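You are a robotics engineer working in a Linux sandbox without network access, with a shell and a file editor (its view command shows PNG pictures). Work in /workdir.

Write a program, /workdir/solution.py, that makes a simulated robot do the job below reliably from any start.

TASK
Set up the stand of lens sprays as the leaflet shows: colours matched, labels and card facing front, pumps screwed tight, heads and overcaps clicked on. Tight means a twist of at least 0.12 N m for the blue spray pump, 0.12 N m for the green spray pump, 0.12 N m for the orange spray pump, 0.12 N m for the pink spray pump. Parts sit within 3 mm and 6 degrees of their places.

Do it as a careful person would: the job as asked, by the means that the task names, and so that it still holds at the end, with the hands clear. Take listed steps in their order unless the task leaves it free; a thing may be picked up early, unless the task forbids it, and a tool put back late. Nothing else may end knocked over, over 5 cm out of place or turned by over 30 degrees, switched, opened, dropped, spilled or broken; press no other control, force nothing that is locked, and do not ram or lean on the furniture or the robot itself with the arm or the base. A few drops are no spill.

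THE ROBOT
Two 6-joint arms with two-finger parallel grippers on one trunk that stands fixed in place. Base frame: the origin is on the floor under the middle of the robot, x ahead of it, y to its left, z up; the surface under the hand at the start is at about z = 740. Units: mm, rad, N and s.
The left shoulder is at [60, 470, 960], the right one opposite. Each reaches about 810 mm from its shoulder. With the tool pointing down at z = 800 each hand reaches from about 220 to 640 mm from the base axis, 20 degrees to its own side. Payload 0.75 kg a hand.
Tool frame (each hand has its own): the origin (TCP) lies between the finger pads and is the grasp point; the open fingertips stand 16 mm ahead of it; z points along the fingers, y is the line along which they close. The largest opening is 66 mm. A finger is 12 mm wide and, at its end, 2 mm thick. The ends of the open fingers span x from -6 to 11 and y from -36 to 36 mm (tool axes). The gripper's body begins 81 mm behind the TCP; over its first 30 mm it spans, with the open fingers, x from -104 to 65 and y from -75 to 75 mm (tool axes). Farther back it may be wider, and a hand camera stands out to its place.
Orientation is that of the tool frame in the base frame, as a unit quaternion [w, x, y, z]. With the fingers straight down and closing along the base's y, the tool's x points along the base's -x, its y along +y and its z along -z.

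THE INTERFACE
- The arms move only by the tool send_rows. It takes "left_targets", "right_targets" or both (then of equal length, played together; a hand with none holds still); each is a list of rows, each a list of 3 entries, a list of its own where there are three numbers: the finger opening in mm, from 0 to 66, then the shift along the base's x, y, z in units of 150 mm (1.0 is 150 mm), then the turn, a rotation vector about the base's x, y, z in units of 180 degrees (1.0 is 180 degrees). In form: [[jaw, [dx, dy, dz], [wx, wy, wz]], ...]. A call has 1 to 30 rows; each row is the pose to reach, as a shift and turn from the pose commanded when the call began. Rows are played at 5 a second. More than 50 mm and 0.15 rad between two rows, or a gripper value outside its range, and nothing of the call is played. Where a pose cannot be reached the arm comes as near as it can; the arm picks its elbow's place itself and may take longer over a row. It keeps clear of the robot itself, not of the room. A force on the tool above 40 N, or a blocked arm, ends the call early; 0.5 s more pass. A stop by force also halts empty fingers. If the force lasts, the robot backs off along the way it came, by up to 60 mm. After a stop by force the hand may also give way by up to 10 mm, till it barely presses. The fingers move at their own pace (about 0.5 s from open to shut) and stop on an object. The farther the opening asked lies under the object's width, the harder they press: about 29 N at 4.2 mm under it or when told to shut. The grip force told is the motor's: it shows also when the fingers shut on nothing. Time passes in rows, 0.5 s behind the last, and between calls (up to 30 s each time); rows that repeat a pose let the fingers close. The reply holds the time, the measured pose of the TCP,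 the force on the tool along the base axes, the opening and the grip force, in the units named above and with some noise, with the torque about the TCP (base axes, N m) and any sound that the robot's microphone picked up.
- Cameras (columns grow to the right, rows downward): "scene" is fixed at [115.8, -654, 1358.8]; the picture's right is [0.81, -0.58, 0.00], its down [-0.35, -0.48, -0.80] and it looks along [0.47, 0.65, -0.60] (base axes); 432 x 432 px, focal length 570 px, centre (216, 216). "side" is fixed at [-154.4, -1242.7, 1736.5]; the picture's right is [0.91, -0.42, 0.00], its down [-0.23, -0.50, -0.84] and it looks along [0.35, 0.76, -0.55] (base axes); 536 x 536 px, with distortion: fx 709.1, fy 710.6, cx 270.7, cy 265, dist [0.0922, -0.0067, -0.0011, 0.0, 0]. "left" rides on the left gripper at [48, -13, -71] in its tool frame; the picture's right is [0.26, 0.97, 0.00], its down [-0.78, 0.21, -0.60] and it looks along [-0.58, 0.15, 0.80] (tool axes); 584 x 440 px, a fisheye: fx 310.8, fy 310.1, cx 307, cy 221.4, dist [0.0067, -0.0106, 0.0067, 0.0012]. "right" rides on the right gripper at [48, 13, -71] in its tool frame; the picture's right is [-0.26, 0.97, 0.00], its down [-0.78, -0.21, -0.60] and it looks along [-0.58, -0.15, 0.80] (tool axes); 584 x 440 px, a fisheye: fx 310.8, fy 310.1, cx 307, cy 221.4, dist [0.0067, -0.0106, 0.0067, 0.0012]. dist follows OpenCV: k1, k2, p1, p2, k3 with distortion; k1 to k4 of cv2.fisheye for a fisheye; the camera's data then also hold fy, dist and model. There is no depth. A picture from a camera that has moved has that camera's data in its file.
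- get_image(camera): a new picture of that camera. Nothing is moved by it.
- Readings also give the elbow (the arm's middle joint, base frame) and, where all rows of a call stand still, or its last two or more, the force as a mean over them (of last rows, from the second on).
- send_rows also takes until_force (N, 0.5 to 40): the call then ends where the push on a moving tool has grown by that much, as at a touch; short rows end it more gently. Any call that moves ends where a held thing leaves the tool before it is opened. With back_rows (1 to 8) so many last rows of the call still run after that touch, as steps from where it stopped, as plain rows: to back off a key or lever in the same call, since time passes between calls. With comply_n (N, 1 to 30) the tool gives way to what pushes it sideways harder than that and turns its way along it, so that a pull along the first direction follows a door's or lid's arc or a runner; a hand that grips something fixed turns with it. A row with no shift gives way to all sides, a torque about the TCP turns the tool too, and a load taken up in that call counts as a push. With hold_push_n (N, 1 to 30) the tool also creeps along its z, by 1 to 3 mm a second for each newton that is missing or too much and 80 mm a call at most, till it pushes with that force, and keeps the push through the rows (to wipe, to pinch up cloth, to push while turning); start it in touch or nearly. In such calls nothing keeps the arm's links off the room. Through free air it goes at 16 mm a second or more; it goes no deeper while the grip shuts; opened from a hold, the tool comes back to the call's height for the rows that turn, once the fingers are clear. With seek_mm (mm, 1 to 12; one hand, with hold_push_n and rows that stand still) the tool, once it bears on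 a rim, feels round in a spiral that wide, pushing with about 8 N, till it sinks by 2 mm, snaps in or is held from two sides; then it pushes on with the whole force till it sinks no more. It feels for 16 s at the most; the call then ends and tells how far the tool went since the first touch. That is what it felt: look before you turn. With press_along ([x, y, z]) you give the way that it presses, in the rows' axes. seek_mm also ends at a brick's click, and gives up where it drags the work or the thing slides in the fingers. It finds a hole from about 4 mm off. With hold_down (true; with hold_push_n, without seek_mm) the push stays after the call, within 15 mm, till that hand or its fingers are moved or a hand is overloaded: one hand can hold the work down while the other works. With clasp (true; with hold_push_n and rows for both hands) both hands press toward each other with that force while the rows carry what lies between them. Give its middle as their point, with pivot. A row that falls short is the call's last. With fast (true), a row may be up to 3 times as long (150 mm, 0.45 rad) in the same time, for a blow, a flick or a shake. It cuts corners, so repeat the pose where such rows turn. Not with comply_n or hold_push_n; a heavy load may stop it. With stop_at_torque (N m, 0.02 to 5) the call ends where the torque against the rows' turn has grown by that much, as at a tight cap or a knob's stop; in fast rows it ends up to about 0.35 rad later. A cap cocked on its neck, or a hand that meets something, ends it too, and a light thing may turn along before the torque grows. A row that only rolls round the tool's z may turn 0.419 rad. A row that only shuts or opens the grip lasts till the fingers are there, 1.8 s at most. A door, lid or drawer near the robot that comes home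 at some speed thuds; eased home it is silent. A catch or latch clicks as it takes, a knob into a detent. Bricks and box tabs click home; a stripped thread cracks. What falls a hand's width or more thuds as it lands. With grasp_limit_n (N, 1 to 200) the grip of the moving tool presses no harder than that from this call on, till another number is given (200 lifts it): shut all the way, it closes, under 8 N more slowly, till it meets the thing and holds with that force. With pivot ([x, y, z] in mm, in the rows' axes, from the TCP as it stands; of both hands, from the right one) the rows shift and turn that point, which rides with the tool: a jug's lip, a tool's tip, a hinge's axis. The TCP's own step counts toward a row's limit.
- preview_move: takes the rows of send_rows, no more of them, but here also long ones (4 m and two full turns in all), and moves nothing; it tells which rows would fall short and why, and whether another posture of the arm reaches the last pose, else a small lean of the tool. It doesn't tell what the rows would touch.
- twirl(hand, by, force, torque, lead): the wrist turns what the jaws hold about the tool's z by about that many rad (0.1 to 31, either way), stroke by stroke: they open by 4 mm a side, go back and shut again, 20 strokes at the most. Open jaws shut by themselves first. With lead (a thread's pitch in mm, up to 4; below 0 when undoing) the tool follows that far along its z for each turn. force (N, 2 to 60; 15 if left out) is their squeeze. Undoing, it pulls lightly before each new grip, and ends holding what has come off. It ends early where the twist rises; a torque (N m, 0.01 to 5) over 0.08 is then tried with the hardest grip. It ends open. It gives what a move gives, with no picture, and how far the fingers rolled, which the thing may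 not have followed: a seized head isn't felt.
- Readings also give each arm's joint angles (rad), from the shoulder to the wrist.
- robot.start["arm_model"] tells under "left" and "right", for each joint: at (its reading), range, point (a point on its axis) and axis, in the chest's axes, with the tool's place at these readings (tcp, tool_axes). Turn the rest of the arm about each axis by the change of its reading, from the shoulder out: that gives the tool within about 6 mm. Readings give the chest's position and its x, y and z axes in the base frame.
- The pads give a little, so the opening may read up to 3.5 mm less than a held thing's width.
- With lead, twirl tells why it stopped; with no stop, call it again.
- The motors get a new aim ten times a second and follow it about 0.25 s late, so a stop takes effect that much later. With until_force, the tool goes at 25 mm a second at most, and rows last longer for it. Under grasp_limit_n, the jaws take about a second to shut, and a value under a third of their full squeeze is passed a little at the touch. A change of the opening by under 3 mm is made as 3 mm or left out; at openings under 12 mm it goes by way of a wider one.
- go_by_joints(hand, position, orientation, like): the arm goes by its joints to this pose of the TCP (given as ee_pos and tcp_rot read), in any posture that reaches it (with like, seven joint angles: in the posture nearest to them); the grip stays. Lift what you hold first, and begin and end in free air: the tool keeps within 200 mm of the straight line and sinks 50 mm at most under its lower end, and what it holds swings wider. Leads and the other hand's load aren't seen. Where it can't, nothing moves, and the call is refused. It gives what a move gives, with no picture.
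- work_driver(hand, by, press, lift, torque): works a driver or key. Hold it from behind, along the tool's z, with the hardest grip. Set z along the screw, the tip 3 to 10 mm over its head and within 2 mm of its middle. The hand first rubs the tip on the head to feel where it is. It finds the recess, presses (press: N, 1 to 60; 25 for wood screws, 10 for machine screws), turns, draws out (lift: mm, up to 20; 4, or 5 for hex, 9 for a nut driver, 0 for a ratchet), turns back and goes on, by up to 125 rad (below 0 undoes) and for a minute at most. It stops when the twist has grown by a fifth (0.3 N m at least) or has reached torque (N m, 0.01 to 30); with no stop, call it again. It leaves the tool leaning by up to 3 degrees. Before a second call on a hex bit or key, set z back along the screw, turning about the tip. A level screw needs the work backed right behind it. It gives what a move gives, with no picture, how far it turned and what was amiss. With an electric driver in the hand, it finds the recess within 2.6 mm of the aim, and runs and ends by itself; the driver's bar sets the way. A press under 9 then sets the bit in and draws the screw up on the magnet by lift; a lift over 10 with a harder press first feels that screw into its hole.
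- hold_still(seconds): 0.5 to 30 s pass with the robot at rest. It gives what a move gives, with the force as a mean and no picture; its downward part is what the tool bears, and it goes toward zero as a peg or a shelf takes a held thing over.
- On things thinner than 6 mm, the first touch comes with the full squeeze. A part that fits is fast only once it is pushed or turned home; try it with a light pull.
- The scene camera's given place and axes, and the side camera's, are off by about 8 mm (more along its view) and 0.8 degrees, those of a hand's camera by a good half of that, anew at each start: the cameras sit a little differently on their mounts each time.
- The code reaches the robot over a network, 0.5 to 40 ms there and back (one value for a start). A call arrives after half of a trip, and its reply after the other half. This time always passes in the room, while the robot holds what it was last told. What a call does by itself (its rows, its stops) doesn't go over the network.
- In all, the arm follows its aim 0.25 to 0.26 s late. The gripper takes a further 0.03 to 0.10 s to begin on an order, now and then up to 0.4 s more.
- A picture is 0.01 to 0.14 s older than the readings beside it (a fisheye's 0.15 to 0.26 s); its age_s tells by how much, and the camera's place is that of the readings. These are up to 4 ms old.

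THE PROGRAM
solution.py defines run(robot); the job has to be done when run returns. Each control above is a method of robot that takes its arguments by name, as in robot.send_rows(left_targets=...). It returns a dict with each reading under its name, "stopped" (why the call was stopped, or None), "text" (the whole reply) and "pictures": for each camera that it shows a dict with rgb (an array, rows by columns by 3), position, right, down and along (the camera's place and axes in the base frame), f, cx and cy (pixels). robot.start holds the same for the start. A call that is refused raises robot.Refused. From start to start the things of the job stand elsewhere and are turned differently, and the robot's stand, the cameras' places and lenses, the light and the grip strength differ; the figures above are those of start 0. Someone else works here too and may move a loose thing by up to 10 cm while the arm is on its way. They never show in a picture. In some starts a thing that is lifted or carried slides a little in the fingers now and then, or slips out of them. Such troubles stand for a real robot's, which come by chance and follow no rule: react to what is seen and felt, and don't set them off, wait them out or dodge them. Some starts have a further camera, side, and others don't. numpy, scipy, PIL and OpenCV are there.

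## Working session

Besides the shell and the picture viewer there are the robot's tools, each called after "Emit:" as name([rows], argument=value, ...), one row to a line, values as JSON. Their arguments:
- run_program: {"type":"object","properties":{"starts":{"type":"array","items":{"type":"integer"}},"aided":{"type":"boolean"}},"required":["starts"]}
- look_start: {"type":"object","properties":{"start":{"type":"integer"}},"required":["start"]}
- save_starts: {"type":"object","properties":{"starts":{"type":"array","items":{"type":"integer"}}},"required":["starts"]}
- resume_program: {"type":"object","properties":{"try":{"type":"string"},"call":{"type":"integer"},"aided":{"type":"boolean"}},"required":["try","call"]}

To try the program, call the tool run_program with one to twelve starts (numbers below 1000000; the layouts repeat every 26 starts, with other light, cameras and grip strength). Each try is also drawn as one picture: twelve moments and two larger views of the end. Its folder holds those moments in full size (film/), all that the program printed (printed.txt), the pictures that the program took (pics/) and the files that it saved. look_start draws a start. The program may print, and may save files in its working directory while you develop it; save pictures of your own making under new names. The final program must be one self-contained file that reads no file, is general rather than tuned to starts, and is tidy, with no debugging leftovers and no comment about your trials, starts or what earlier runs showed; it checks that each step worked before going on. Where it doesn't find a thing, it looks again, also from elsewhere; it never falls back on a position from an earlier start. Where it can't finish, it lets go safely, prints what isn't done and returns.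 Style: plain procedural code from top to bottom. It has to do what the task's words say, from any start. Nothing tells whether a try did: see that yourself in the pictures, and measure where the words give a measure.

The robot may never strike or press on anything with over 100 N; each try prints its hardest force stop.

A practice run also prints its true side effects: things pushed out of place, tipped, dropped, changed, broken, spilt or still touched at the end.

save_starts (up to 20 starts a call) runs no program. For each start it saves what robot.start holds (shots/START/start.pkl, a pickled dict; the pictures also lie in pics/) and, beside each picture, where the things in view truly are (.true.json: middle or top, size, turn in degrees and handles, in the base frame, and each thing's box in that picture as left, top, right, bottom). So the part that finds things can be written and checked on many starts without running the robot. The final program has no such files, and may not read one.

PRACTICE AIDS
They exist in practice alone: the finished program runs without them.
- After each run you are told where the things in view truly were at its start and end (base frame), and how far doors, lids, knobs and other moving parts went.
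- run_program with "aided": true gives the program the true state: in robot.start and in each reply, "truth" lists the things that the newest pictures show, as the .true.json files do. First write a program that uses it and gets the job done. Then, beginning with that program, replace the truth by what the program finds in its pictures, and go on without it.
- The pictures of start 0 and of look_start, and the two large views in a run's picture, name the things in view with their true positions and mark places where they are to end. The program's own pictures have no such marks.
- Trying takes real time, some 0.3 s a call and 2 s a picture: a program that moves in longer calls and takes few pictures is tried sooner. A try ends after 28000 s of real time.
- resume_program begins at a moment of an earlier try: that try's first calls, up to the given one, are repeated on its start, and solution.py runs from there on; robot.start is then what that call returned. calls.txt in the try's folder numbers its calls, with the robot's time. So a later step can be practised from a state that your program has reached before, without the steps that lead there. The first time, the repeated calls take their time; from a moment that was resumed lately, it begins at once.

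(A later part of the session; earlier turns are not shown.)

```bash
cd /workdir; cat src/d_shape.py src/e_see.py src/f_plan.py
```

```text
# ---------------------------------------------------------------- shapes
# A thing is a dict with its kind, its colour and its pose: in the base frame, or in the tool
# frame of the hand that holds it. Its own z points up and its front faces its own -x.

COLOURS = ("blue", "green", "orange", "pink")
FIXED = ("mat", "stand", "holder", "fixtures")
POCKETS = {colour: np.array([-14.5, 90 - 60 * k, 10]) for k, colour in enumerate(COLOURS)}
SEATS = {"pump": 62 * UP, "head": 23 * UP, "cap": 14.9 * UP}
SLOT, GROOVE = np.array([30.5, 0, 10]), np.array([120.0, 160, 0])


def solid(corners, paint=None, rounding=0.0):
    """A convex solid: corners, face planes, and points on its edges with both faces' normals."""
    corners = np.asarray(corners, float)
    hull, edges = ConvexHull(corners), []
    normals = hull.equations[:, :3]
    for face, neighbours in enumerate(hull.neighbors):
        for k, other in enumerate(neighbours):
            if other > face and normals[face] @ normals[other] < 0.9999:
                a, b = corners[np.delete(hull.simplices[face], k)]
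                count = int(np.ceil(norm(b - a) ** 0.75 / 1.6))
                edges += [[a + (b - a) * (i + 0.5) / count, unit(b - a), normals[face], normals[other]]
                          for i in range(count)]
    middle = (corners.min(0) + corners.max(0)) / 2
    return {"corners": corners, "planes": np.unique(hull.equations.round(4), axis=0), "paint": paint, "rounding": rounding,
            "edges": np.array(edges), "middle": middle, "radius": norm(corners - middle).max()}


def block(half_x, half_y, low, high, corner=0.0, paint=None, rounding=0.0, at=(0, 0)):
    """An upright prism with rounded corners: one radius, or one for each corner."""
    angles = (np.arange(24) + 0.5) * 15 * DEG
    ring, corner = np.c_[np.cos(angles), np.sin(angles)], np.repeat(np.broadcast_to(corner, 4), 6)[:, None]
    ring = np.sign(ring) * ((half_x, half_y) - corner) + ring * corner * 1.004 + at
    return solid([[x, y, z] for x, y in np.unique(ring, axis=0) for z in (low, high)], paint, rounding)


def rod(radius, low, high, paint=None, rounding=0.0):
    return block(radius, radius, low, high, radius, paint, rounding)


def finger(side, stations):
    return solid([[x, PAD[1] + side * y, z] for z, x0, x1, y0, y1 in stations for x in (x0, x1) for y in (y0, y1)])


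PAD, FINGERTIP = np.array([2.7, 0.7, 0]), np.array([7.6, 0.7, 16])
FINGER = np.array([[16, -2.1, 7.6, 0, 2.65], [-20, -14.9, 15.1, 3.55, 17.4], [-36, -22, 18.5, 5, 24],
                   [-47, -27, 26, 6, 28], [-80, -24, 22, 7, 28]])
SHAPES = {
    "bottle": [block(16.7, 16.7, 0, 62, 3.8, "own"), rod(8.2, 58, 74, "own")],
    "pump": [rod(12.55, 0, 14.8, "own", 1.6), rod(8.95, 10, 20.1, "own", 1.8), rod(1.95, 20.1, 29.9, "white", 1.7),
             rod(1.5, -50, 3, "white")],
    "head": [block(6.65, 6.65, 0, 14.1, (3.2, 3.2, 6.65, 6.65), "own"),
             solid(rod(2.15, 6.4, 6.8)["corners"] @ turn(1, np.pi / 2) + 9.5 * UP, "white")],
    "cap": [rod(11, 0, 26.8, "own")],
    "card": [block(1.5, 110, 0, 170)] + [block(0.1, 24.4, 24, 117.3, 0, colour, at=(-1.6, 53.75 * (1.5 - k)))
                                         for k, colour in enumerate(COLOURS)],
    "stand": [block(44.8, 134.9, 0, 30, 6, "dark"), block(1.9, 110.5, 28.4, 28.5, 0, "shade", at=SLOT[:2])] + [
        block(17.4, 17.4, 28.4, 28.5, 0, "shade", at=place[:2]) for place in POCKETS.values()],
    "holder": [block(14.8, 122, 0, 18, at=GROOVE[:2]), block(1.85, 110.3, 17.9, 18, 0, "shade", at=GROOVE[:2])],
    "fixtures": [block(20, 120, 0, 56, at=(117, -168)), block(30, 400, -10, 290, at=(185, -335)),
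                 block(170, 150, -10, 60, at=(-25, -480)), block(20, 900, -10, 600, at=(305, 0))],
    "mat": [block(171, 295, -9, 0, at=(-24, 0)), block(600, 900, -30, -9)],
}
FINGERS = {side: [finger(side, FINGER[:3]), finger(side, FINGER[2:])] for side in (-1, 1)}


def the(kind, colour=None):
    if (kind, colour) not in STATE["things"]:
        raise Failed(f"the {colour} {kind} is not found")
    return STATE["things"][kind, colour]


def place_of(thing, view=None):
    """A thing's pose in the base frame, now or when a picture was taken."""
    if not thing.get("hand"):
        return thing["pose"]
    return (view["hands"][thing["hand"]][0] if view else tool_pose(thing["hand"])) @ thing["pose"]


def riders(base):
    """The things that sit on a base, and those that sit on them."""
    seated = [thing for thing in STATE["things"].values() if thing.get("base") is base]
    return seated + [top for thing in seated for top in riders(thing)]


def put(thing, frame):
    """Gives a thing a new pose; its riders go along."""
    change = frame @ inverse(thing["pose"])
    for rider in riders(thing):
        rider["pose"] = change @ rider["pose"]
    thing["pose"] = frame


def seat_on(thing, base, seat):
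    """Has a thing sit on a base, at a pose in the base's frame."""
    put(thing, base["pose"] @ seat)
    thing.update(base=base, seat=seat)


def paint_of(thing, part):
    return thing["colour"] if part["paint"] == "own" else part["paint"]


def crossing(part, frame, eye, points, grow):
    """Where lines from an eye (0) through points (1) enter a solid; infinite if they miss it."""
    back = inverse(frame)
    start, way = apply(back, eye), (points - eye) @ back[:3, :3].T
    if norm(np.cross(part["middle"] - start, unit(way))).min() > part["radius"] + grow:
        return np.full(len(points), np.inf)
    gap, speed = part["planes"] @ np.append(start, 1) - grow, way @ part["planes"][:, :3].T + 1e-9
    enter = np.where(speed < 0, -gap / speed, 0).max(1)
    return np.where(enter < np.where(speed > 0, -gap / speed, np.inf).min(1), enter, np.inf)


def among(item, items):
    return any(item is other for other in items)


def in_sight(view, points, things=(), part=None, paint=None):
    """Which points neither fingers nor things hide; the given things, or this part of them, don't count.

    With a paint, things of that paint also hide the points that lie before them.
    """
    eye, clear = view["eye"][:3, 3], np.ones(len(points), bool)
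    if not len(points):
        return clear
    reached = 1 - 1.5 / norm(points - eye)
    for tool, jaw in view["hands"].values():
        for side, pieces in FINGERS.items():
            for piece in pieces:
                clear &= crossing(piece, tool @ pose((0, side * jaw / 2, 0)), eye, points, 1.0) > 1
    for other in STATE["things"].values():
        for piece in SHAPES[other["kind"]] if other["kind"] != "mat" else ():
            if piece["paint"] == "shade":
                continue
            if not among(other, things) or (part is not None and piece is not part):
                alike = paint is not None and paint_of(other, piece) == paint
                enter = crossing(piece, place_of(other, view), eye, points, 3.0 if alike else 0.4)
                clear &= np.isinf(enter) if alike else enter > reached
    return clear
# ---------------------------------------------------------------- measuring things in pictures

HUES = {"blue": (222, 32, 0.35), "green": (125, 48, 0.3), "orange": (22, 13, 0.68), "pink": (335, 30, 0.33)}


def ramp(values, middle, width):
    return np.clip((values - middle) / width + 0.5, 0, 1)


def likeness(rgb, paint):
    """How much colours look like a paint, from 0 to 1."""
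    hsv = cv2.cvtColor(np.float32(rgb).reshape(-1, 1, 3) / 255, cv2.COLOR_RGB2HSV).reshape(np.shape(rgb))
    hue, strength, light = np.moveaxis(hsv, -1, 0)
    if paint == "dark":
        return ramp(-light, -0.45, 0.2) * ramp(rgb[..., 2] + 14.0 - 0.85 * rgb[..., 0], 0, 14)
    if paint == "shade":
        return -2 * np.log(light + 0.05)
    if paint == "white":
        return ramp(-strength, -0.3, 0.25)
    middle, spread, least = HUES[paint]
    return ramp(spread - np.abs(wrap((hue - middle) * DEG)) / DEG, 0, 8) * ramp(strength, least, 0.14) * ramp(light, 0.1, 0.06)


def outline(view, thing, part, frame):
    """A part's outline as far as it shows: points in the thing's frame, pixels, outward directions."""
    points, along, first, second = np.moveaxis(part["edges"], 1, 0)
    to_eye = apply(inverse(frame), view["eye"][:3, 3]) - points
    rim = (first * to_eye).sum(1) * (second * to_eye).sum(1) < 0
    points, along, outward = points[rim], along[rim], unit(first + second)[rim]
    across = unit(np.cross(along, to_eye[rim]))
    across *= np.sign((across * outward).sum(1))[:, None]
    points = points + part["rounding"] * (outward[:, 2:] > 0) * (across - outward / (outward * first[rim]).sum(1)[:, None])
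    pixels, ahead, outside = (project(view, apply(frame, p)) for p in (points, points + along, points + across))
    normals = unit((ahead - pixels)[:, ::-1] * (1, -1))
    normals *= np.sign((normals * (outside - pixels)).sum(1))[:, None]
    keep = in_picture(view, pixels, 6)
    keep[keep] = in_sight(view, apply(frame, points[keep]), [thing], None if part["paint"] == "shade" else part)
    return points[keep], pixels[keep], normals[keep]


def find_edges(view, pixels, normals, paint, reach):
    """The three likeliest edges along each normal: how many pixels out they lie, and their worth."""
    steps = np.arange(-reach - 4, reach + 4.5)
    spots = pixels[:, None] + steps[:, None] * normals[:, None]
    line = np.mean([sample(view["rgb"], spots + aside * normals[:, None, ::-1] * (1, -1)) for aside in (-1.2, 0, 1.2)], 0)
    windows = np.lib.stride_tricks.sliding_window_view(line, 7, axis=1)
    step = norm(windows @ np.array([0, 0.35, 0.65, 0, -0.65, -0.35, 0]))
    worth = step ** 2 / (step ** 2 + (0.1 * norm(windows.mean(-1)) + 6) ** 2)
    drop = 0 if paint is None else np.lib.stride_tricks.sliding_window_view(
        likeness(line, paint), 7, axis=1) @ np.array([1, 1, 1, 0, -1, -1, -1]) / 3
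    before, peak, after = step[:, :-2], step[:, 1:-1], step[:, 2:]
    worth = (worth * np.clip(0.45 + 0.55 * drop, 0, 1))[:, 1:-1] * (peak >= before) * (peak > after)
    shifts = steps[4:-4] + np.clip(0.5 * (before - after) / np.minimum(before - 2 * peak + after, -1e-3), -0.5, 0.5)
    best = np.argsort(-worth, axis=1)[:, :3]
    return np.take_along_axis(shifts, best, 1), np.take_along_axis(worth, best, 1)


def match_edges(slopes, shifts, worths, spread, guesses, widths):
    """The unknowns that put most outline points on an edge, and the worth of each point's edge."""
    for width in widths:
        misses = shifts - (guesses @ slopes.T)[..., None]
        pulls = worths * np.exp(-0.5 * (misses / width[:, None]) ** 2)
        chosen = pulls.argmax(2)[..., None]
        pull, miss = (np.take_along_axis(values, chosen, 2)[..., 0] for values in (pulls, misses))
        weighted = slopes.T * (0.6 * pull / width ** 2)[:, None]
        merit = 0.6 * pull.sum(1) - 0.5 * ((guesses / spread) ** 2).sum(1)
        guesses = guesses + np.linalg.solve(weighted @ slopes + np.diag(spread ** -2.0), (
            (weighted * miss[:, None]).sum(2) - guesses / spread ** 2)[..., None])[..., 0]
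    return guesses[merit.argmax()], pull[merit.argmax()]


def fit(thing, views, spread, reach=8.0, swivel=0.0):
    """Moves a thing with its riders till their outlines lie on the pictures' edges; returns how well they do.

    spread: how far the pose may be off along and about each axis; swivel: and about the thing's
    own z; reach: how far to look, in mm.
    """
    if not views:
        return 0.0
    begin, middle = thing["pose"], SHAPES[thing["kind"]][0]["middle"]
    parts = [(member, part, inverse(begin) @ member["pose"])
             for member in [thing] + riders(thing) for part in SHAPES[member["kind"]]]
    sizes = np.array([view["focal"][0] / norm(apply(place_of(thing, view), middle) - view["eye"][:3, 3]) for view in views])
    play_of = [0.1 if view["hand"] == thing.get("hand") or len(views) == 1 else 0.35 for view in views]
    spread = np.maximum(np.r_[spread, swivel, 0.15, np.repeat(play_of, 3)], 1e-6)
    unknown, chance = np.zeros(len(spread)), np.random.default_rng(0)
    for span in (reach, max(reach / 3, 1.5), 1.5):
        lines = [(np.zeros((0, len(spread))), np.zeros((0, 3)), np.zeros((0, 3)), np.zeros(0))]
        for number, view in enumerate(views):
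            own = slice(8 + 3 * number, 11 + 3 * number)
            frame = moved(place_of(thing, view), unknown[own])
            carrier = (frame @ inverse(thing["pose"]))[:3, :3]
            for member, part, seat in parts:
                points, pixels, normals = outline(view, member, part, frame @ seat)
                if len(points) < 3:
                    continue
                shifts, worths = find_edges(view, pixels, normals, paint_of(member, part),
                                            int(np.clip(span * sizes[number], 3, 45)))
                points, slope = apply(seat, points), np.zeros((len(points), len(spread)))
                slope[:, own] = np.stack([((project(view, apply(frame, points) + 0.1 * axis) - pixels) * normals).sum(1) * 10
                                          for axis in np.eye(3)], 1)
                slope[:, :3] = slope[:, own] @ carrier
                slope[:, 3:6] = np.cross((points - middle) @ thing["pose"][:3, :3].T, slope[:, :3])
                slope[:, 6] = slope[:, 3:6] @ thing["pose"][:3, 2]
                shifts, slope[:, 7] = shifts + (slope @ unknown)[:, None], 1
                lines.append((slope, shifts, worths, np.full(len(points), sizes[number])))
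        slopes, shifts, worths, scales = (np.concatenate(column) for column in zip(*lines))
        count = int(np.clip(12000 / (len(slopes) + 1), 2, 60)) if span == reach else 1
        guesses = np.tile(unknown, (count, 1))
        guesses[1:, :7] += chance.normal(size=(count - 1, 7)) * spread[:7]
        widths = [np.maximum(scales * span * share, 0.8) for share in (0.3, 0.3, 0.2, 0.12, 0.07, 0.04, 0.04, 0.04)]
        unknown, pull = match_edges(slopes, shifts, worths, spread, guesses, widths)
        rot = spin(unknown[3:6]) @ begin[:3, :3] @ turn(2, unknown[6])
        put(thing, pose(apply(begin, middle) + unknown[:3] - rot @ middle, rot))
    return pull.sum() / max(len(pull), 15)


def find_mount(hand, views):
    """Finds how a camera sits on its hand from the edges of the open fingers."""
    view = dict(views[0], rgb=np.percentile([v["rgb"] for v in views], 75, axis=0).astype(np.uint8))
    (tip, back, front, _, thick), (root, far_back, far_front, far_inner, far_outer) = FINGER[:2]
    lines = [((back, 0, tip), (far_back, far_inner, root), 14), ((front, thick, tip), (far_front, far_outer, root), 14),
             ((back, 0, tip), (front, 0, tip), 5)]
    points = np.vstack([np.linspace(a, b, count + 2)[1:-1] for a, b, count in lines])
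    along = np.vstack([np.tile(unit(np.subtract(b, a)), (count, 1)) for a, b, count in lines])
    points = points + (0, view["hands"][hand][1] / 2, 0)
    points, along = np.vstack([points, points * (1, -1, 1)]) + (0, PAD[1], 0), np.vstack([along, along * (1, -1, 1)])

    def seen(mount, where):
        view["eye"] = pose(view["mount"][:3, 3] + mount[:3], spin(mount[3:6]) @ view["mount"][:3, :3])
        return project(view, where)

    mount, spread = np.zeros(7), np.array([4, 4, 6, 0.008, 0.008, 0.008, 0.2])
    for reach in (40, 25, 12, 6, 3):
        pixels = seen(mount, points)
        normals = unit((seen(mount, points + along) - pixels)[:, ::-1] * (1, -1))
        inside = np.repeat(pixels.reshape(2, -1, 2).mean(1), len(points) // 2, 0)
        normals *= np.sign(((pixels - inside) * normals).sum(1))[:, None]
        shift, worth = (values[:, 0] for values in find_edges(view, pixels, normals, "dark", reach))
        found = worth > 0.6
        slopes = np.stack([((seen(mount + step, points) - pixels) * normals).sum(1) * 1e4
                           for step in np.eye(7) * 1e-4], 1)[found] + np.eye(7)[6]
        misses = shift[found] + slopes[:, :6] @ mount[:6]
        for _ in range(5):
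            weight = 6 / (1 + ((misses - slopes @ mount) / (reach / 3)) ** 2)
            mount = np.linalg.solve((slopes.T * weight) @ slopes + np.diag(spread ** -2.0), (slopes.T * weight) @ misses)
    if (np.abs(misses - slopes @ mount) < 1).sum() < 45:
        raise Failed(f"the fingers are not found in the {hand} camera's pictures")
    STATE["mount"][hand], STATE["lens"][hand] = mount[:6], view


# ---------------------------------------------------------------- keeping clear

def hand_balls(hand, jaw):
    """Points with radii that fill a hand, in its tool frame."""
    balls = []
    for side in (-1, 1):
        for z in (16, 10, 3, -5, -13, -20, -28, -36):
            x0, x1, y0, y1 = (np.interp(-z, -FINGER[:, 0], FINGER[:, k]) for k in range(1, 5))
            balls += [[x, side * (jaw / 2 + y), z, 0] for x in (x0, (x0 + x1) / 2, x1) for y in (y0, y1)]
        balls += [[x, side * (jaw / 2 + 17), z, 12] for x in (-15, 14) for z in (-48, -66)]
    balls += [[x, y, -95, 16] for x in (-14, 10) for y in np.linspace(-61, 61, 7)]
    balls += [[-4, 0, -125, 35], [-4, 0, -165, 36], [0, 0, -205, 42], [-78, 0, -120, 31], [-45, 0, -122, 16],
              [53, 13 * SIDE[hand], -77, 14], [36, 13 * SIDE[hand], -86, 9]]
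    balls = np.array(balls, float)
    return balls + np.outer(0.03 * np.maximum(-balls[:, 2], 0), (0, 0, 0, 1)) + (0, PAD[1], 0, 0)


def arm_balls(hand, q):
    """Places along the forearm, for one or many sets of joint angles."""
    places = linkage(hand, q)[1]
    return places[..., 3:4, :] + np.linspace(0.18, 1, 6)[:, None] * (places[..., 2:3, :] - places[..., 3:4, :])


def outer_points(thing):
    """Points that cover a thing, in its own frame."""
    points = np.vstack([part["edges"][:, 0] for part in SHAPES[thing["kind"]]])
    return points[np.unique((points / 7).round(), axis=0, return_index=True)[1]]


def load_of(hand):
    return next((thing for thing in STATE["things"].values() if thing.get("hand") == hand), None)


def gaps(points, radii, skip=(), far=40.0):
    """The distance of balls from the nearest thing, up to a limit."""
    gap = np.full(points.shape[:-1], far)
    flat, radii = points.reshape(-1, 3), np.broadcast_to(radii, gap.shape).ravel()
    for thing in STATE["things"].values():
        if among(thing, skip):
            continue
        frame, parts = place_of(thing), SHAPES[thing["kind"]]
        for part in parts[:1] if thing["kind"] in ("card", "stand", "holder") else parts:
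            corners = apply(frame, part["corners"])
            near = np.nonzero(np.abs(flat[:, 2] - corners[:, 2].mean()) < np.ptp(corners[:, 2]) / 2 + far + radii)[0]
            near = near[(np.abs(flat[near] - corners.mean(0)).T < np.ptp(corners, axis=0)[:, None] / 2 + far + radii[near]).all(0)]
            planes = part["planes"] @ inverse(frame)
            depth = (flat[near] @ planes[:, :3].T + planes[:, 3]).max(1) - radii[near]
            gap.ravel()[near] = np.minimum(gap.ravel()[near], depth)
    return gap


def clearance(hand, tools, jaw=None, skip=(), loaded=True, alone=False):
    """How far the arm and its load stay from everything else, for many tool poses."""
    balls, load = hand_balls(hand, opening(hand) if jaw is None else jaw), load_of(hand)
    if load and loaded:
        balls = np.vstack([balls, np.pad(apply(load["pose"], outer_points(load)), ((0, 0), (0, 1)))])
    points = np.concatenate([apply(tools, balls[:, :3]), arm_balls(hand, solve_joints(hand, tools))], 1)
    radii = np.r_[balls[:, 3], np.full(6, 42.0)]
    gap = gaps(points, radii, tuple(skip) + (load,))
    gap = np.minimum(gap, np.maximum(points[..., 0] - 185, points[..., 2] - 870) - radii).min(1)
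    if not alone:
        other = OTHER[hand]
        coarse = np.array([[0, 0, -10, 25 + opening(other) / 4], [0, 0, -50, 35 + opening(other) / 4], [0, -45, -92, 42],
                           [0, 45, -92, 42], [45, 0, -80, 28], [-75, 0, -120, 38], [0, 0, -150, 45], [0, 0, -205, 45]])
        centres = np.vstack([apply(tool_pose(other), coarse[:, :3]), arm_balls(other, joints(other))])
        for centre, radius in zip(centres, np.r_[coarse[:, 3], np.full(6, 45.0)]):
            gap = np.minimum(gap, (norm(points - centre) - radii).min(1) - radius - 10)
    return gap


def ways_out(hand, q):
    """First steps from joint angles into the open: none, upward ones, and those that gain the most room."""
    tool, around = forward(hand, q), unit(lattice(*[[-1, 0, 1]] * 3))
    back = unit((shoulder(hand) - tool[:3, 3]) * (1, 1, 0))
    room = sum(clearance(hand, moved(tool, far * around)) for far in (20, 40, 70)) + 4 * around @ (UP + back)
    room[joint_room(hand, moved(tool, 65 * around)) < 0] = -np.inf
    best, second = 65 * around[np.argsort(-room)[:2]]
    ways = [[45 * UP], [100 * UP + 10 * back], [170 * UP + 50 * back], [70 * UP + 120 * back],
            [best], [second], [best, best + 90 * UP + 50 * back]]
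    return [[]] + [list(solve_joints(hand, moved(tool, way))) for way in ways if joint_room(hand, moved(tool, way)).min() > 0]


def route(hand, goal):
    """Joint angles of a clear way to a tool pose, or None."""
    begin, end = joints(hand), solve_joints(hand, goal)
    firsts, lasts = ways_out(hand, begin), ways_out(hand, end)
    ways = [first + last[::-1] + [end] for first in firsts for last in lasts]
    chance = np.random.default_rng(0)
    for _ in range(40):
        via = (begin + end) / 2 + chance.normal((0, -0.35, 0.2, 0, 0, 0), (0.3, 0.25, 0.3, 0.1, 0.4, 0.3))
        if joint_room(hand, forward(hand, via)) > 0:
            ways.append(firsts[chance.integers(len(firsts))] + [via] + lasts[chance.integers(len(lasts))][::-1] + [end])
    levers, narrow = np.array([600, 600, 450, 150, 200, 100]), None
    for way in sorted(ways, key=lambda way: norm(np.diff([begin] + way, axis=0) * levers).sum()):
        path = np.vstack([[begin]] + [np.linspace(a, b, int(norm((b - a) * levers) / 14) + 2)[1:]
                                      for a, b in zip([begin] + way, way)])
        gap = clearance(hand, forward(hand, path))
        gone = np.r_[0, np.cumsum(norm(np.diff(path, axis=0) * levers))]
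        wide, enough = ((gap + 2 >= np.minimum(np.minimum(gap[0] + growth * gone, gap[-1] + growth * (gone[-1] - gone)), room)).all()
                        for growth, room in ((0.1, 22), (0.02, 14)))
        if wide:
            return way
        narrow = narrow or (way if enough else None)
    return narrow


def travel(hand, goal, jaw=None, pace=34.0):
    way = route(hand, goal)
    if way is None:
        raise Failed(f"the {hand} arm finds no clear way")
    for q in way[:-1]:
        drive(hand, [q], pace=pace)
    drive(hand, way[-1:], jaw=jaw, pace=pace, rest=1)
    if STATE["known"][hand]:
        learn_bias(hand)
    else:
        resume(hand)


def park(hand):
    goal = pose((300, -430 * SIDE[hand], 1010), aimed(0, 75 * DEG))
    if load_of(hand):
        goal = pose((390, -340 * SIDE[hand], 1060), tool_pose(hand)[:3, :3])
    if norm(tool_pose(hand)[:3, 3] - goal[:3, 3]) > 30:
        travel(hand, goal)


def watch(hand, points, things=(), earlier=(), toward=None, away=150, sinking=0.0):
    """A list of one picture of points on things from a new direction, or of none; the other hand keeps room for sinking."""
    headings, pitches, aways, slants = (grid.ravel() for grid in np.meshgrid(
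        np.arange(-180, 180, 12) * DEG, np.arange(30, 116, 12) * DEG, (115, 150, 200, 270), (0.25, 0.45)))
    rots, middle, lens = aimed(headings, pitches), np.mean(points, 0), STATE["lens"][hand]
    sights = np.c_[-np.sin(slants), np.full(len(slants), -0.1 * SIDE[hand]), np.cos(slants)]
    tools = pose(middle - (rots @ (lens["mount"][:3, 3] + aways[:, None] * sights)[..., None])[..., 0], rots)
    eyes = tools @ lens["mount"]
    backs = unit(eyes[:, :3, 3] - middle)
    cost = 0.6 * norm((solve_joints(hand, tools) - joints(hand)) * (2, 2, 2, 0.6, 0.6, 0.4)) + np.abs(aways - away) / 35
    for view in earlier:
        cost += 20 * np.maximum(np.abs(backs @ unit(view["eye"][:3, 3] - middle)) - 0.45, 0) ** 2
    if toward is not None:
        cost += 8 * (1 - backs @ unit(np.asarray(toward, float)))
    order = np.argsort(cost)
    order = order[(joint_room(hand, tools[order]) > 0.06) & (tools[order, 2, 3] > MAT_TOP + 100)]
    for part in np.array_split(order, len(order) // 150 + 1):
        part = part[clearance(hand, tools[part]) > 16]
        if len(part) and sinking:
            part = part[clearance(hand, moved(tools[part], sinking * UP)) > 10]
        for k in part:
            view = dict(lens, eye=eyes[k], hands={h: (tools[k] if h == hand else tool_pose(h), opening(h)) for h in HANDS})
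            if in_picture(view, project(view, points), 25).all() and in_sight(view, points, things).all() and route(hand, tools[k]):
                travel(hand, tools[k])
                return [look(hand)]
    return []
```

```bash
cd /workdir; cat src/g_grasp.py src/h_find.py
```

```text
# ---------------------------------------------------------------- choosing grasps
# A grasp is the tool's pose in the frame of the thing. Where no single grasp serves at both
# ends of a move, the thing is set down on the way and taken anew.

# height on the thing, depth between the fingers, width, step between headings, cost
HOLDS = {"bottle": [(50, 4, 33.5, 90, 0), (48, 18, 33.5, 90, 3), (23, 18, 33.5, 90, 5), (70.5, 10.5, 16.5, 15, 5)],
         "pump": [(9.5, 10, 25, 15, 0)],
         "head": [(10, 10.5, 13.8, 15, 0)],
         "cap": [(15, 9, 22, 15, 0)]}
# angles by which the fingers may stand askew to a thing that they cannot reach squarely
ASKEW = {"bottle": (0, -7, 7, -14, 14, -21, 21, -28, 28, -35, 35, -40, 40), "card": (0, -4, 4, -7, 7, -10, -12, -14, -16, -18)}
LIFT = {"bottle": 38, "pump": 72, "head": 22, "cap": 26, "card": 35}


def grasps_for(kind):
    """Grasps with the spots that they hold, their widths, their costs, and the costs of standing far askew.

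    A card that is held askew jams in its groove unless the fingers point at its far lower corner.
    """
    found = []
    if kind == "card":
        spots = [(y, 158, np.arange(30, 151, 10)) for y in (0, -60, 60)] + [
            (102, 158, np.arange(10, 61, 5)), (-102, 158, np.arange(120, 171, 5))]
        for y, z, pitches in spots:
            for pitch in pitches * DEG:
                jam = 80 + 500 * np.abs(pitch - np.arctan2(z, y + np.array([110, -110]))).min()
                for rot in aimed(-90 * DEG, pitch, np.array([0, np.pi])):
                    found.append((pose((0, y, z) - rot @ (PAD + (0, 0, 2)), rot), (0, y, z), 3, abs(y) / 15, jam))
    for height, depth, width, step, cost in HOLDS.get(kind, ()):
        for heading in np.arange(0, 360, step) * DEG:
            for rot in aimed(heading, np.arange(-175, 181, 5 if step == 90 or heading % (np.pi / 2) < 0.01 else 10) * DEG):
                if width > 30 or kind != "bottle" or rot[2, 2] < 0:
                    blind = kind == "head" and rot[0, 0] > -0.55
                    found.append((pose(height * UP - rot @ (PAD + (0, 0, depth)), rot), height * UP, width, cost + 4 * blind, 0))
    return [np.array(column) for column in zip(*found)]


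def backed_off(tools, share=1.0):
    """Where the open hand waits before it closes in on a grasp."""
    return moved(tools, share * (14 * UP - 30 * tools[..., :3, 2]))


def is_flipped(tools):
    """Whether the camera is above the fingers, where a held thing hides what is under it."""
    return tools[..., 2, 0] > 0.3


def posture_cost(hand, tools, kind):
    """How awkward tool poses are for taking or setting down; infinite where they can't be had."""
    steep = np.arcsin(np.clip(-tools[..., 2, 2], -1, 1)) / DEG
    fair = (np.abs(tools[..., 2, 1]) < 0.12) & (steep > 28) | (kind == "card")
    room = np.min([joint_room(hand, t) for t in (tools[fair], moved(tools[fair], LIFT[kind] * UP), backed_off(tools[fair]))], 0)
    cost = np.full(fair.shape, np.inf)
    straight = np.maximum(1 - (solve_joints(hand, tools[fair])[:, 2] - JOINT_LOW[2]) / 0.7, 0)
    cost[fair] = np.where(room > 0, 3 * np.maximum(1 - room / 0.3, 0) ** 2 + 4 * straight ** 2 + 10 * straight ** 6, np.inf)
    return cost + ((steep - 58) / (40 if kind == "card" else 18)) ** 2 + 3 * is_flipped(tools)


def crowding_cost(hand, tools, widths, thing, at_rest):
    """The cost of coming near to other things on the way in and out of grasps."""
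    cost = np.zeros(len(tools))
    for width in np.unique(widths):
        own = tools[widths == width]
        ways = np.concatenate([own, backed_off(own, 0.4), backed_off(own)])
        gap = clearance(hand, ways, min(width + (32 if at_rest is None else 12), 66), () if at_rest else (thing,), False,
                        not (at_rest and thing.get("hand")))
        gap = np.minimum(gap.reshape(3, -1).min(0), clearance(hand, moved(own, LIFT[thing["kind"]] * UP), width, (thing,), False, True))
        gap -= 4 * (thing["kind"] == "card")
        cost[widths == width] = np.where(gap > -2, 2 * np.maximum(1 - gap / 4, 0) + 30 * np.maximum(0.5 - gap, 0), np.inf)
    return cost


def resting(kind, place, rot):
    """The pose of a thing that rests, turned so, with its middle over a place."""
    parts = SHAPES[kind]
    low = min((part["corners"] @ rot.T)[:, 2].min() for part in parts)
    return pose(np.asarray(place) - (rot @ parts[0]["middle"]) * (1, 1, 0) - low * UP, rot)


def free_spots(thing, count=6):
    """Places on the mat with room around them."""
    grid = np.array([(x, y, 0) for x in np.arange(-160, 70, 15) for y in np.arange(-250, 251, 15)], float)
    spots = apply(STATE["things"]["mat", None]["pose"], grid)
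    room = gaps(spots + 12 * UP, 0, (thing, STATE["things"]["mat", None]), 90.0)
    merit, chosen = room - 0.12 * np.abs(spots[:, 1]) - 0.1 * np.abs(spots[:, 0] - 400), []
    merit[room < (45 if thing["kind"] == "bottle" else 28)] = -np.inf
    while len(chosen) < count and merit.max() > -np.inf:
        chosen.append(spots[merit.argmax()])
        merit[norm(spots - chosen[-1]) < 75] = -np.inf
    return chosen


def is_upright(thing):
    return place_of(thing)[2, 2] > 0.9


def turned(frame, step):
    """A pose turned about its own z in all steps of so many degrees."""
    return list(frame @ pose(rot=turn(2, np.arange(0, 360, step) * DEG)))


def way_stations(thing):
    """Poses in which a thing may be set down on the mat on its way."""
    kind, stations = thing["kind"], []
    rots = [] if kind == "pump" else [np.eye(3)]
    if kind == "pump" or not is_upright(thing):
        rots += list(turn(1, np.pi / 2) @ turn(2, np.arange(4) * np.pi / 2))
    for spot in free_spots(thing):
        stations += [resting(kind, spot, turn(2, yaw) @ rot) for rot in rots for yaw in np.arange(0, 360, 30) * DEG]
    return stations


def plan_move(thing, goals, stations=(), hands=HANDS, makeshift=0.0):
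    """The first leg of the best way to a goal; all goals but the first cost a makeshift's price on top."""
    kind, frame = thing["kind"], place_of(thing)
    sunk = (resting(kind, on_furniture(middle_of(thing)[None])[0], frame[:3, :3]) - frame)[2, 3]
    frame = moved(frame, sunk * (0 < sunk < 8) * UP)
    askew = np.array((0,) if thing.get("hand") else ASKEW.get(kind, (0,))) * DEG
    first, last = len(askew), len(askew) + len(goals)
    grasps, spots, widths, extra, jam = grasps_for(kind)
    poses = np.array([frame] * first + list(goals) + list(stations))
    tools = poses[:, None] @ grasps
    axes = tools[0, :, :3, 0] if kind == "card" else UP[None]
    tools[:first] = pose(apply(frame, spots), np.array([spin(angle * axes) for angle in askew])) @ moved(tools[0], -apply(frame, spots))
    cost = np.hstack([posture_cost(hand, tools, kind) + extra / 2 + (0 if hand in hands and not load_of(hand) else np.inf) for hand in HANDS])
    cost[:first] += 36 * np.abs(askew)[:, None] + np.outer(np.maximum(np.abs(askew) - 4 * DEG, 0), np.tile(jam, 2))
    cost[first:last] += 15 * np.tile(is_flipped(tools[first:last]), 2) * (kind in SEATS)
    checked = np.zeros(len(poses), bool)
    while True:
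        onward = np.full(len(poses), np.inf)
        onward[first], onward[first + 1:last] = 0, makeshift
        for _ in range(4):
            by_grasp = (cost + onward[:, None]).min(0)
            onward[last:] = (cost[last:] + by_grasp).min(1) + 7
        if not np.isfinite((cost[:first] + by_grasp).min()):
            return None
        rows, columns = [(cost[:first] + by_grasp).min(1).argmin()], []
        while not first <= rows[-1] < last:
            columns.append((cost[rows[-1]] + by_grasp).argmin())
            rows.append((cost[:, columns[-1]] + onward).argmin())
        if checked[rows].all():
            break
        for row in np.array(rows)[~checked[rows]]:
            checked[row] = True
            for hand, own in zip(HANDS, np.split(cost[row], 2)):
                fair = np.isfinite(own)
                own[fair] += crowding_cost(hand, tools[row, fair], widths[fair], thing, None if 0 < row < first else row == 0)
    number, k = divmod(columns[0], len(grasps))
    STATE["dbg"] = [(HANDS[c // len(grasps)], spots[c % len(grasps)][2 - (kind == "card")], [(np.round(np.array([np.arctan2(t[1, 2], t[0, 2]), np.arcsin(-t[2, 2])]) / DEG).tolist(), "F" * int(t[2, 0] > .3), round(float(cost[r, c]), 1)) for r in rows[i:i + 2] for t in [tools[r, c % len(grasps)]]]) for i, c in enumerate(columns)], round(askew[rows[0]] / DEG)
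    return {"hand": HANDS[number], "grasp": grasps[k], "spot": spots[k], "width": widths[k], "askew": askew[rows[0]],
            "take": inverse(frame) @ tools[rows[0], k], "goal": poses[rows[1]], "last": rows[1] < last}




# ---------------------------------------------------------------- finding things
# Colour votes from all pictures give likely places; there each way of resting is tried against
# the colours and then the edges. Label, nozzle and opening tell which way round a thing is.

MAT_TOP = 749.0
SEEN = {"bottle": 0.18, "pump": 0.18, "head": 0.27, "cap": 0.28}
SURVEY = [(300, 330, 950, 0, 100, 0), (420, 340, 940, -35, 80, 25), (490, 210, 970, -35, 55, -25),
          (470, 60, 960, -15, 60, 35), (400, -30, 960, -45, 70, 0), (370, 30, 930, -30, 95, -25),
          (290, 130, 1010, 5, 75, 20), (270, 0, 930, -15, 105, 40), (400, 170, 930, -5, 85, -50),
          (330, 230, 910, -30, 60, 0), (430, 270, 1010, 0, 95, 0)]


def lattice(*axes):
    return np.stack(np.meshgrid(*axes, indexing="ij"), -1).reshape(-1, len(axes)).astype(float)


def ring(radius, count=12):
    return radius * turn(2, np.arange(count) * 2 * np.pi / count)[:, :, 0]


# points on a mark, points beside it, the way it faces, and the least contrast of a white mark (below 0: of a dark hollow)
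MARK = {"bottle": (lattice([-16.7], [-9, -3, 3, 9], [27, 33, 49, 56]), lattice([-16.7], [-9, 0, 9], [14, 19]), FRONT, 0.36),
        "head": (lattice([-6.8], [-0.8, 0, 0.8], [8.7, 9.5, 10.3]),
                 np.array([(-5.4, -3.9, 9), (-6.4, 4, 9), (-5.4, -3.9, 7), (-6.4, 4, 7), (-6.6, 0, 4.5)]), FRONT, 0.2),
        "cap": (np.vstack([ring(3.3), ring(6), ring(8.3)]), ring(10.5), -UP, -0.3)}


def name_of(thing):
    return " ".join(filter(None, (thing["colour"], thing["kind"])))


def middle_of(thing):
    return apply(place_of(thing), SHAPES[thing["kind"]][0]["middle"])


def has_heading(thing):
    return thing["kind"] not in ("pump", "cap") or abs(place_of(thing)[2, 2]) < 0.9


def survey():
    """Takes pictures from many postures and calibrates arms and cameras with them."""
    views = []
    for hand in HANDS:
        park(OTHER[hand])
        side, own = -SIDE[hand], []
        for x, y, z, heading, pitch, roll in SURVEY:
            travel(hand, pose((x, side * y - 30 * (side < 0), z), aimed(side * heading * DEG, pitch * DEG, side * roll * DEG)))
            own.append(look(hand))
        find_mount(hand, own)
        views += own
    for view in views:
        place_view(view, STATE["offset"][view["hand"]], STATE["mount"][view["hand"]])
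    calibrate(views)
    return views


def on_furniture(points):
    """The places on table, mat, stand or rack that lie under points."""
    floor = np.full(len(points), -np.inf)
    for kind in FIXED:
        frame = STATE["things"][kind, None]["pose"]
        for part in SHAPES[kind]:
            local = apply(inverse(frame), points) * (1, 1, 0) + part["middle"] * UP
            inside = (local @ part["planes"][:, :3].T + part["planes"][:, 3]).max(1) < 0
            floor[inside] = np.maximum(floor[inside], frame[2, 3] + part["corners"][:, 2].max())
    return np.c_[points[:, :2], floor]


def painted(view, points, paint):
    pixels = project(view, points)
    return likeness(sample(view["rgb"], pixels), paint) * in_picture(view, pixels)


def votes(views, points, paint):
    """The share of the pictures with a clear sight of each point that show a paint there."""
    shown = np.array([in_picture(view, project(view, points)) & in_sight(view, points, paint=paint) for view in views])
    return (shown * [painted(view, points, paint) for view in views]).sum(0) / (shown.sum(0) + 0.15 * len(views) ** 0.7)


def best_views(thing, views, count=7):
    """The nearest pictures that show most of a thing."""
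    points, merits = outer_points(thing), []
    for view in views:
        own = apply(place_of(thing, view), points)
        share = (in_picture(view, project(view, own), 4) & in_sight(view, own, [thing])).mean()
        merits.append(share ** 2 / norm(own.mean(0) - view["eye"][:3, 3]) * (share > 0.3))
    return [views[k] for k in np.argsort(merits)[::-1][:count] if merits[k] > 0]


def colour_match(thing, views, frames=None):
    """For poses of a thing: the share of it that shows in its colour, and that of its surroundings."""
    parts = [part for part in SHAPES[thing["kind"]] if part["paint"] == "own"]
    points = np.vstack([part["corners"][::5] for part in parts])
    middle, half = (points.min(0) + points.max(0)) / 2, np.ptp(points, axis=0) / 2
    shells = [middle + (points - middle) * (1 + grow / half) for grow in (-1.8, 3.5)]
    sums = np.zeros((2, 1 if frames is None else len(frames), 2))
    for view in views:
        own = place_of(thing, view)[None] if frames is None else frames
        for total, shell in zip(sums, shells):
            world = apply(own, shell).reshape(-1, 3)
            shown = in_picture(view, project(view, world))
            if len(own) == 1:
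                shown &= in_sight(view, world, [thing], paint=thing["colour"])
            total += np.stack([painted(view, world, thing["colour"]) * shown, shown], 1).reshape(len(own), -1, 2).sum(1)
    return sums[..., 0] / (sums[..., 1] + 0.15 * len(points))


def mark_shown(thing, views, frame):
    """How strongly the pictures speak for (above 0) or against a thing's mark being where a pose has it."""
    total, (on, beside, facing, least) = 0.0, MARK[thing["kind"]]
    for view in views:
        world, sight = apply(frame, np.vstack([on, beside])), view["eye"][:3, 3] - apply(frame, on.mean(0))
        weight = np.clip(unit(sight) @ frame[:3, :3] @ facing - 0.15, 0, 0.45) * min(700 / norm(sight), 4)
        if weight and in_picture(view, project(view, world)).all() and in_sight(view, world, [thing]).all():
            rgb = sample(view["rgb"], project(view, world)) + 12.0
            inner, outer = np.split(np.log(rgb.min(1)) if least > 0 else -np.log(rgb.max(1)), [len(on)])
            contrast = (inner.mean() if least > 0 else np.percentile(inner, 80)) - np.median(outer)
            total += weight * np.clip((contrast - abs(least)) / 0.22, -1, 1.5)
    return total


def orient(thing, views):
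    """Turns a thing the way round that its mark shows; returns the way to look from if that is in doubt."""
    kind, middle = thing["kind"], SHAPES[thing["kind"]][0]["middle"]
    if kind not in MARK:
        return None
    rots = turn(0, np.array([0, np.pi])) if kind == "cap" else turn(2, np.arange(0, 360, 90 if kind == "bottle" else 10) * DEG)
    frames = thing["pose"] @ pose(middle - rots @ middle, rots)
    shown = np.array([mark_shown(thing, views, frame) for frame in frames])
    facings = frames[:, :3, :3] @ MARK[kind][2]
    best = shown.argmax()
    rivals = np.where(facings @ facings[best] < 0.6, shown, -np.inf)
    thing["pose"] = frames[best]
    STATE["dbg"] = (shown[best], rivals.max())
    if shown[best] - rivals.max() > 1 and shown[best] > (0.5 if kind == "head" else -0.5):
        return None
    unsure = (shown > shown[best] - 1) & (facings[:, 2] > -0.5)
    return facings[np.argmax(np.where(unsure, -np.abs(shown) - 0.2 * facings[:, 0], -np.inf))]


def resting_turns(kind, raised):
    yaws = turn(2, np.arange(0, 360, 15) * DEG)
    standing, lying = {"bottle": (6, 24), "pump": (1, 0) if raised else (0, 24), "head": (1, 0), "cap": (1, 12)}[kind]
    return np.vstack([yaws[:standing], yaws[:lying] @ turn(1, np.pi / 2)])


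def likely_spots(kind, colour, views):
    """The middles of the patches on the furniture that most pictures show in a colour."""
    grid = on_furniture(apply(the("mat")["pose"], lattice(np.arange(-225, 285, 3.5), np.arange(-330, 325, 3.5), [0])))
    grid = grid[grid[:, 2] < MAT_TOP + (40 if kind == "bottle" else 70)]
    grid = grid[np.argsort(-sum(painted(view, grid + 5 * UP, colour) for view in views))[:2500]]
    score, spots = votes(views, grid + 5 * UP, colour), []
    while len(spots) < 15 and score.max() > 0.35:
        peak = grid[score.argmax()]
        near = (norm(grid - peak) < 45) & (score > 0.6 * score.max()) & (grid[:, 2] == peak[2])
        blob = connected_components(norm(grid[near, None] - grid[near]) < 6)[1]
        spots.append(grid[near][blob == blob[score[near].argmax()]].mean(0))
        score[norm(grid - peak) < 22] = 0
    return spots


def likely_poses(kind, colour, views):
    """The standing and the lying poses that match the colours best, each with the pictures that show it."""
    tried = {True: [], False: []}
    for spot in likely_spots(kind, colour, views):
        raised = spot[2] > MAT_TOP + 40
        frames = np.array([pose(spot, rot) if kind == "pump" and raised else resting(kind, spot, rot)
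                           for rot in resting_turns(kind, raised)])
        thing = {"kind": kind, "colour": colour, "pose": frames[0]}
        seen = best_views(thing, views, 5)
        shifts = lattice([-2, -1, 0, 1, 2], [-2, -1, 0, 1, 2], [0]) * (5 if kind == "bottle" else 2.5)
        trials = moved(frames[:, None], shifts).reshape(-1, 4, 4)
        inner, outer = colour_match(thing, seen, trials)
        merit = (inner - 0.6 * outer) * (0.8 if raised != (kind == "pump") else 1)
        if kind == "pump" and not raised and seen:
            tube = apply(trials, lattice([0], [0], np.arange(-45, -4, 5))).reshape(-1, 3)
            merit += 0.6 * inner * np.mean([painted(view, tube, "white") for view in seen], 0).reshape(len(trials), -1).mean(1)
        for upright, poses in tried.items():
            own = np.where((trials[:, 2, 2] > 0.9) == upright, merit, -1)
            poses += [(own.max(), trials[own.argmax()], seen)] * int(own.max() > 0.2)
    return [trial[1:] for poses in tried.values() for trial in sorted(poses, key=lambda trial: -trial[0])[:3]]


def find(sought, views):
    """Looks for a loose thing in pictures; tells whether it is found."""
    kind, colour, found = sought["kind"], sought["colour"], []
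    STATE["things"].pop((kind, colour), None)
    STATE["dbg"] = []
    for frame, seen in likely_poses(kind, colour, views) if views else ():
        thing = {"kind": kind, "colour": colour, "pose": frame}
        edges = fit(thing, seen, [4, 4, 1.5, 0, 0, 0.2 * has_heading(thing)]) - 0.12 * (kind == "pump" and not is_upright(thing))
        inner, outer = colour_match(thing, seen)[:, 0]
        found.append((edges + inner - 0.6 * outer, edges > 0.2 and inner > 0.55 and edges + inner > 0.9, thing["pose"]))
        STATE["dbg"] = sorted(STATE["dbg"] + [np.array([found[-1][0], edges, inner, outer])], key=lambda f: -f[0])[:2]
    _, good, frame = max(found, key=lambda trial: trial[0], default=(0, False, None))
    if good:
        STATE["things"][kind, colour] = sought
        sought.update(pose=frame, hand=None, base=None)
    return good


def view_of(points, things=(), earlier=(), toward=None, away=150):
    """A list of one picture of points by the free hand that is better placed for it, or of none."""
    views = []
    for hand in sorted(HANDS, key=lambda hand: norm(shoulder(hand) - points[0])):
        if not views and not load_of(hand):
            make_room(hand)
            views = watch(hand, points, things, earlier, toward, away)
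    return views


def search(thing, views):
    """Looks over ever more of the table, outward from where a thing was thought to be, till it is found."""
    spots = on_furniture(apply(the("mat")["pose"], lattice(np.arange(-200, 270, 30), np.arange(-300, 301, 30), [0])))
    spots = spots[spots[:, 2] < MAT_TOP + 70] + 10 * UP
    spots = spots[gaps(spots, 0) > 0]
    spots = spots[np.argsort(norm(spots - middle_of(thing)))]
    for _ in range(25):
        for view in views:
            spots = spots[~(in_picture(view, project(view, spots), 20) & in_sight(view, spots) & (norm(spots - view["eye"][:3, 3]) < 400))]
        if not len(spots):
            break
        new, spots = view_of(spots[:1], toward=UP, away=250), spots[1:]
        views += new
        if new and find(thing, views):
            return
    raise Failed(f"the {name_of(thing)} is not found")


def is_still_there(thing):
    """Looks at a thing's place from up to three sides."""
    views = []
    for _ in range(3):
        views += view_of(middle_of(thing)[None], [thing] + riders(thing), views, away=180)
        if fit_resting(thing, views[-1:], 3, 3) > SEEN[thing["kind"]] + 0.03:
            return True
    return False


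def fit_card(card, views, frames):
    """Measures where the card stands, starting from each of some poses."""
    trials = []
    for frame in frames:
        for search in (([2, 2, 2, 0.02, 0.03, 0.005], 5), ([3, 6, 6, 0.05, 0.06, 0.005], 20)):
            card["pose"] = frame
            trials.append((fit(card, views, *search) * (0.9 if trials else 1), card["pose"]))
    quality, card["pose"] = max(trials, key=lambda trial: trial[0])
    note("card fit", np.array([trial[0] for trial in trials]))
    return quality


def find_card(card):
    """Looks for the card in the holder and in the stand, first where it was nearer."""
    frames = [the("holder")["pose"] @ pose(GROOVE), the("stand")["pose"] @ pose(SLOT)]
    for frame in sorted(frames, key=lambda frame: norm((frame - card["pose"])[:3, 3])):
        before, views = card["pose"], []
        for side in (-0.6, 0.6):
            views += view_of(apply(frame, [110 * UP, 160 * UP]), [card], views, (-1, side, 0.7), 270)
        if fit_card(card, views, [frame, moved(frame, 9 * UP)]) > 0.25:
            return
        card["pose"] = before
    raise Failed("the card is not found")


def inspect(thing):
    """Makes sure by fresh pictures where a thing is and which way round."""
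    thing["sure"] = bool(thing.get("base")) and is_still_there(thing)
    if thing["sure"]:
        return
    views, toward = [], None
    for _ in range(5):
        views += view_of(middle_of(thing)[None], [thing], views, toward, 150 if views else 220)
        if not find(thing, views):
            search(thing, views)
        toward, asked = orient(thing, views), toward
        note("inspect", name_of(thing), middle_of(thing), thing["pose"][:3, 0], thing["pose"][2, 2], toward, STATE["dbg"])
        thing["sure"] = toward is None
        if (thing["sure"] or (asked is not None and toward @ asked > 0.9)) and len(best_views(thing, views)) > 1:
            break
    fit_resting(thing, best_views(thing, views), 2)


def find_stand(stand, views):
    """Looks for the dark block that is the stand; tells whether it is found."""
    STATE["things"].pop(("stand", None), None)
    xs, ys = np.arange(330, 740, 5), np.arange(-330, 330, 5)
    dark = votes(views, lattice(xs, ys, [MAT_TOP + 30]), "dark").reshape(len(xs), len(ys)).astype(np.float32)
    STATE["things"]["stand", None], before, trials = stand, stand["pose"], []
    for yaw in np.arange(-45, 46, 3) * DEG:
        local = np.abs(lattice(np.arange(-160, 161, 5), np.arange(-170, 171, 5), [0]) @ turn(2, yaw))[:, :2] - (45, 135)
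        inside, around = local.max(1) < 0, np.abs(local.max(1) - 18) < 12
        match = cv2.filter2D(dark, -1, (inside / inside.sum() - around / around.sum()).reshape(65, -1))
        i, j = np.unravel_index(match.argmax(), match.shape)
        trials.append((match.max(), xs[i], ys[j], yaw))
    match, x, y, yaw = max(trials)
    put(stand, pose((x, y, before[2, 3]), turn(2, yaw)))
    if match > 0.25 and fit(stand, best_views(stand, views, 10), [6, 6, 2, 0, 0, 0.04], 12) > 0.15:
        return True
    put(stand, before)
    return False


def check_stand():
    """Looks whether the stand is where it was, and finds it anew if not."""
    stand, views = the("stand"), []
    for side in (0, -1, 1):
        views += view_of(middle_of(stand)[None] + 20 * UP, [stand] + riders(stand), toward=(-0.5, 0.7 * side, 1), away=270)
        if not views or fit_resting(stand, views, 4, 2) > 0.25:
            return
    find_stand(stand, views)


def find_kit(views):
    """Finds the stand, and with it the mat and the fixtures; then the card in its holder."""
    stand = {"kind": "stand", "colour": None, "pose": pose(MAT_TOP * UP)}
    if not find_stand(stand, views):
        raise Failed("the stand is not found")
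    STATE["things"].update({(kind, None): dict(stand, kind=kind) for kind in FIXED})
    card = {"kind": "card", "colour": None, "pose": stand["pose"] @ pose(GROOVE)}
    card["sure"] = fit(card, best_views(card, views, 8), [4, 4, 2, 0, 0.05, 0.02]) > 0.2
    STATE["things"]["card", None] = card


def find_all(views):
    """Finds the kit and its parts; a part that is not found is first sought where its kind is kept."""
    find_kit(views)
    kept = {"bottle": GROOVE + (70, 0, 0), "pump": (115, -165, 56), "cap": (-110, -220, 0), "head": (0, -220, 0)}
    parts = {(kind, colour): {"kind": kind, "colour": colour, "pose": the("mat")["pose"] @ pose(place), "sure": False}
             for kind, place in kept.items() for colour in COLOURS}
    for thing in [thing for thing in parts.values() if find(thing, views)]:
        seen = best_views(thing, views)
        thing["sure"] = orient(thing, views) is None and len(seen) > 2
        fit(thing, seen, [2, 2, 1.5, 0, 0, 0.1 * has_heading(thing)], 4)
    for key, thing in parts.items():
        if key not in STATE["things"]:
            attempt(inspect, thing, 1)
    return parts
```

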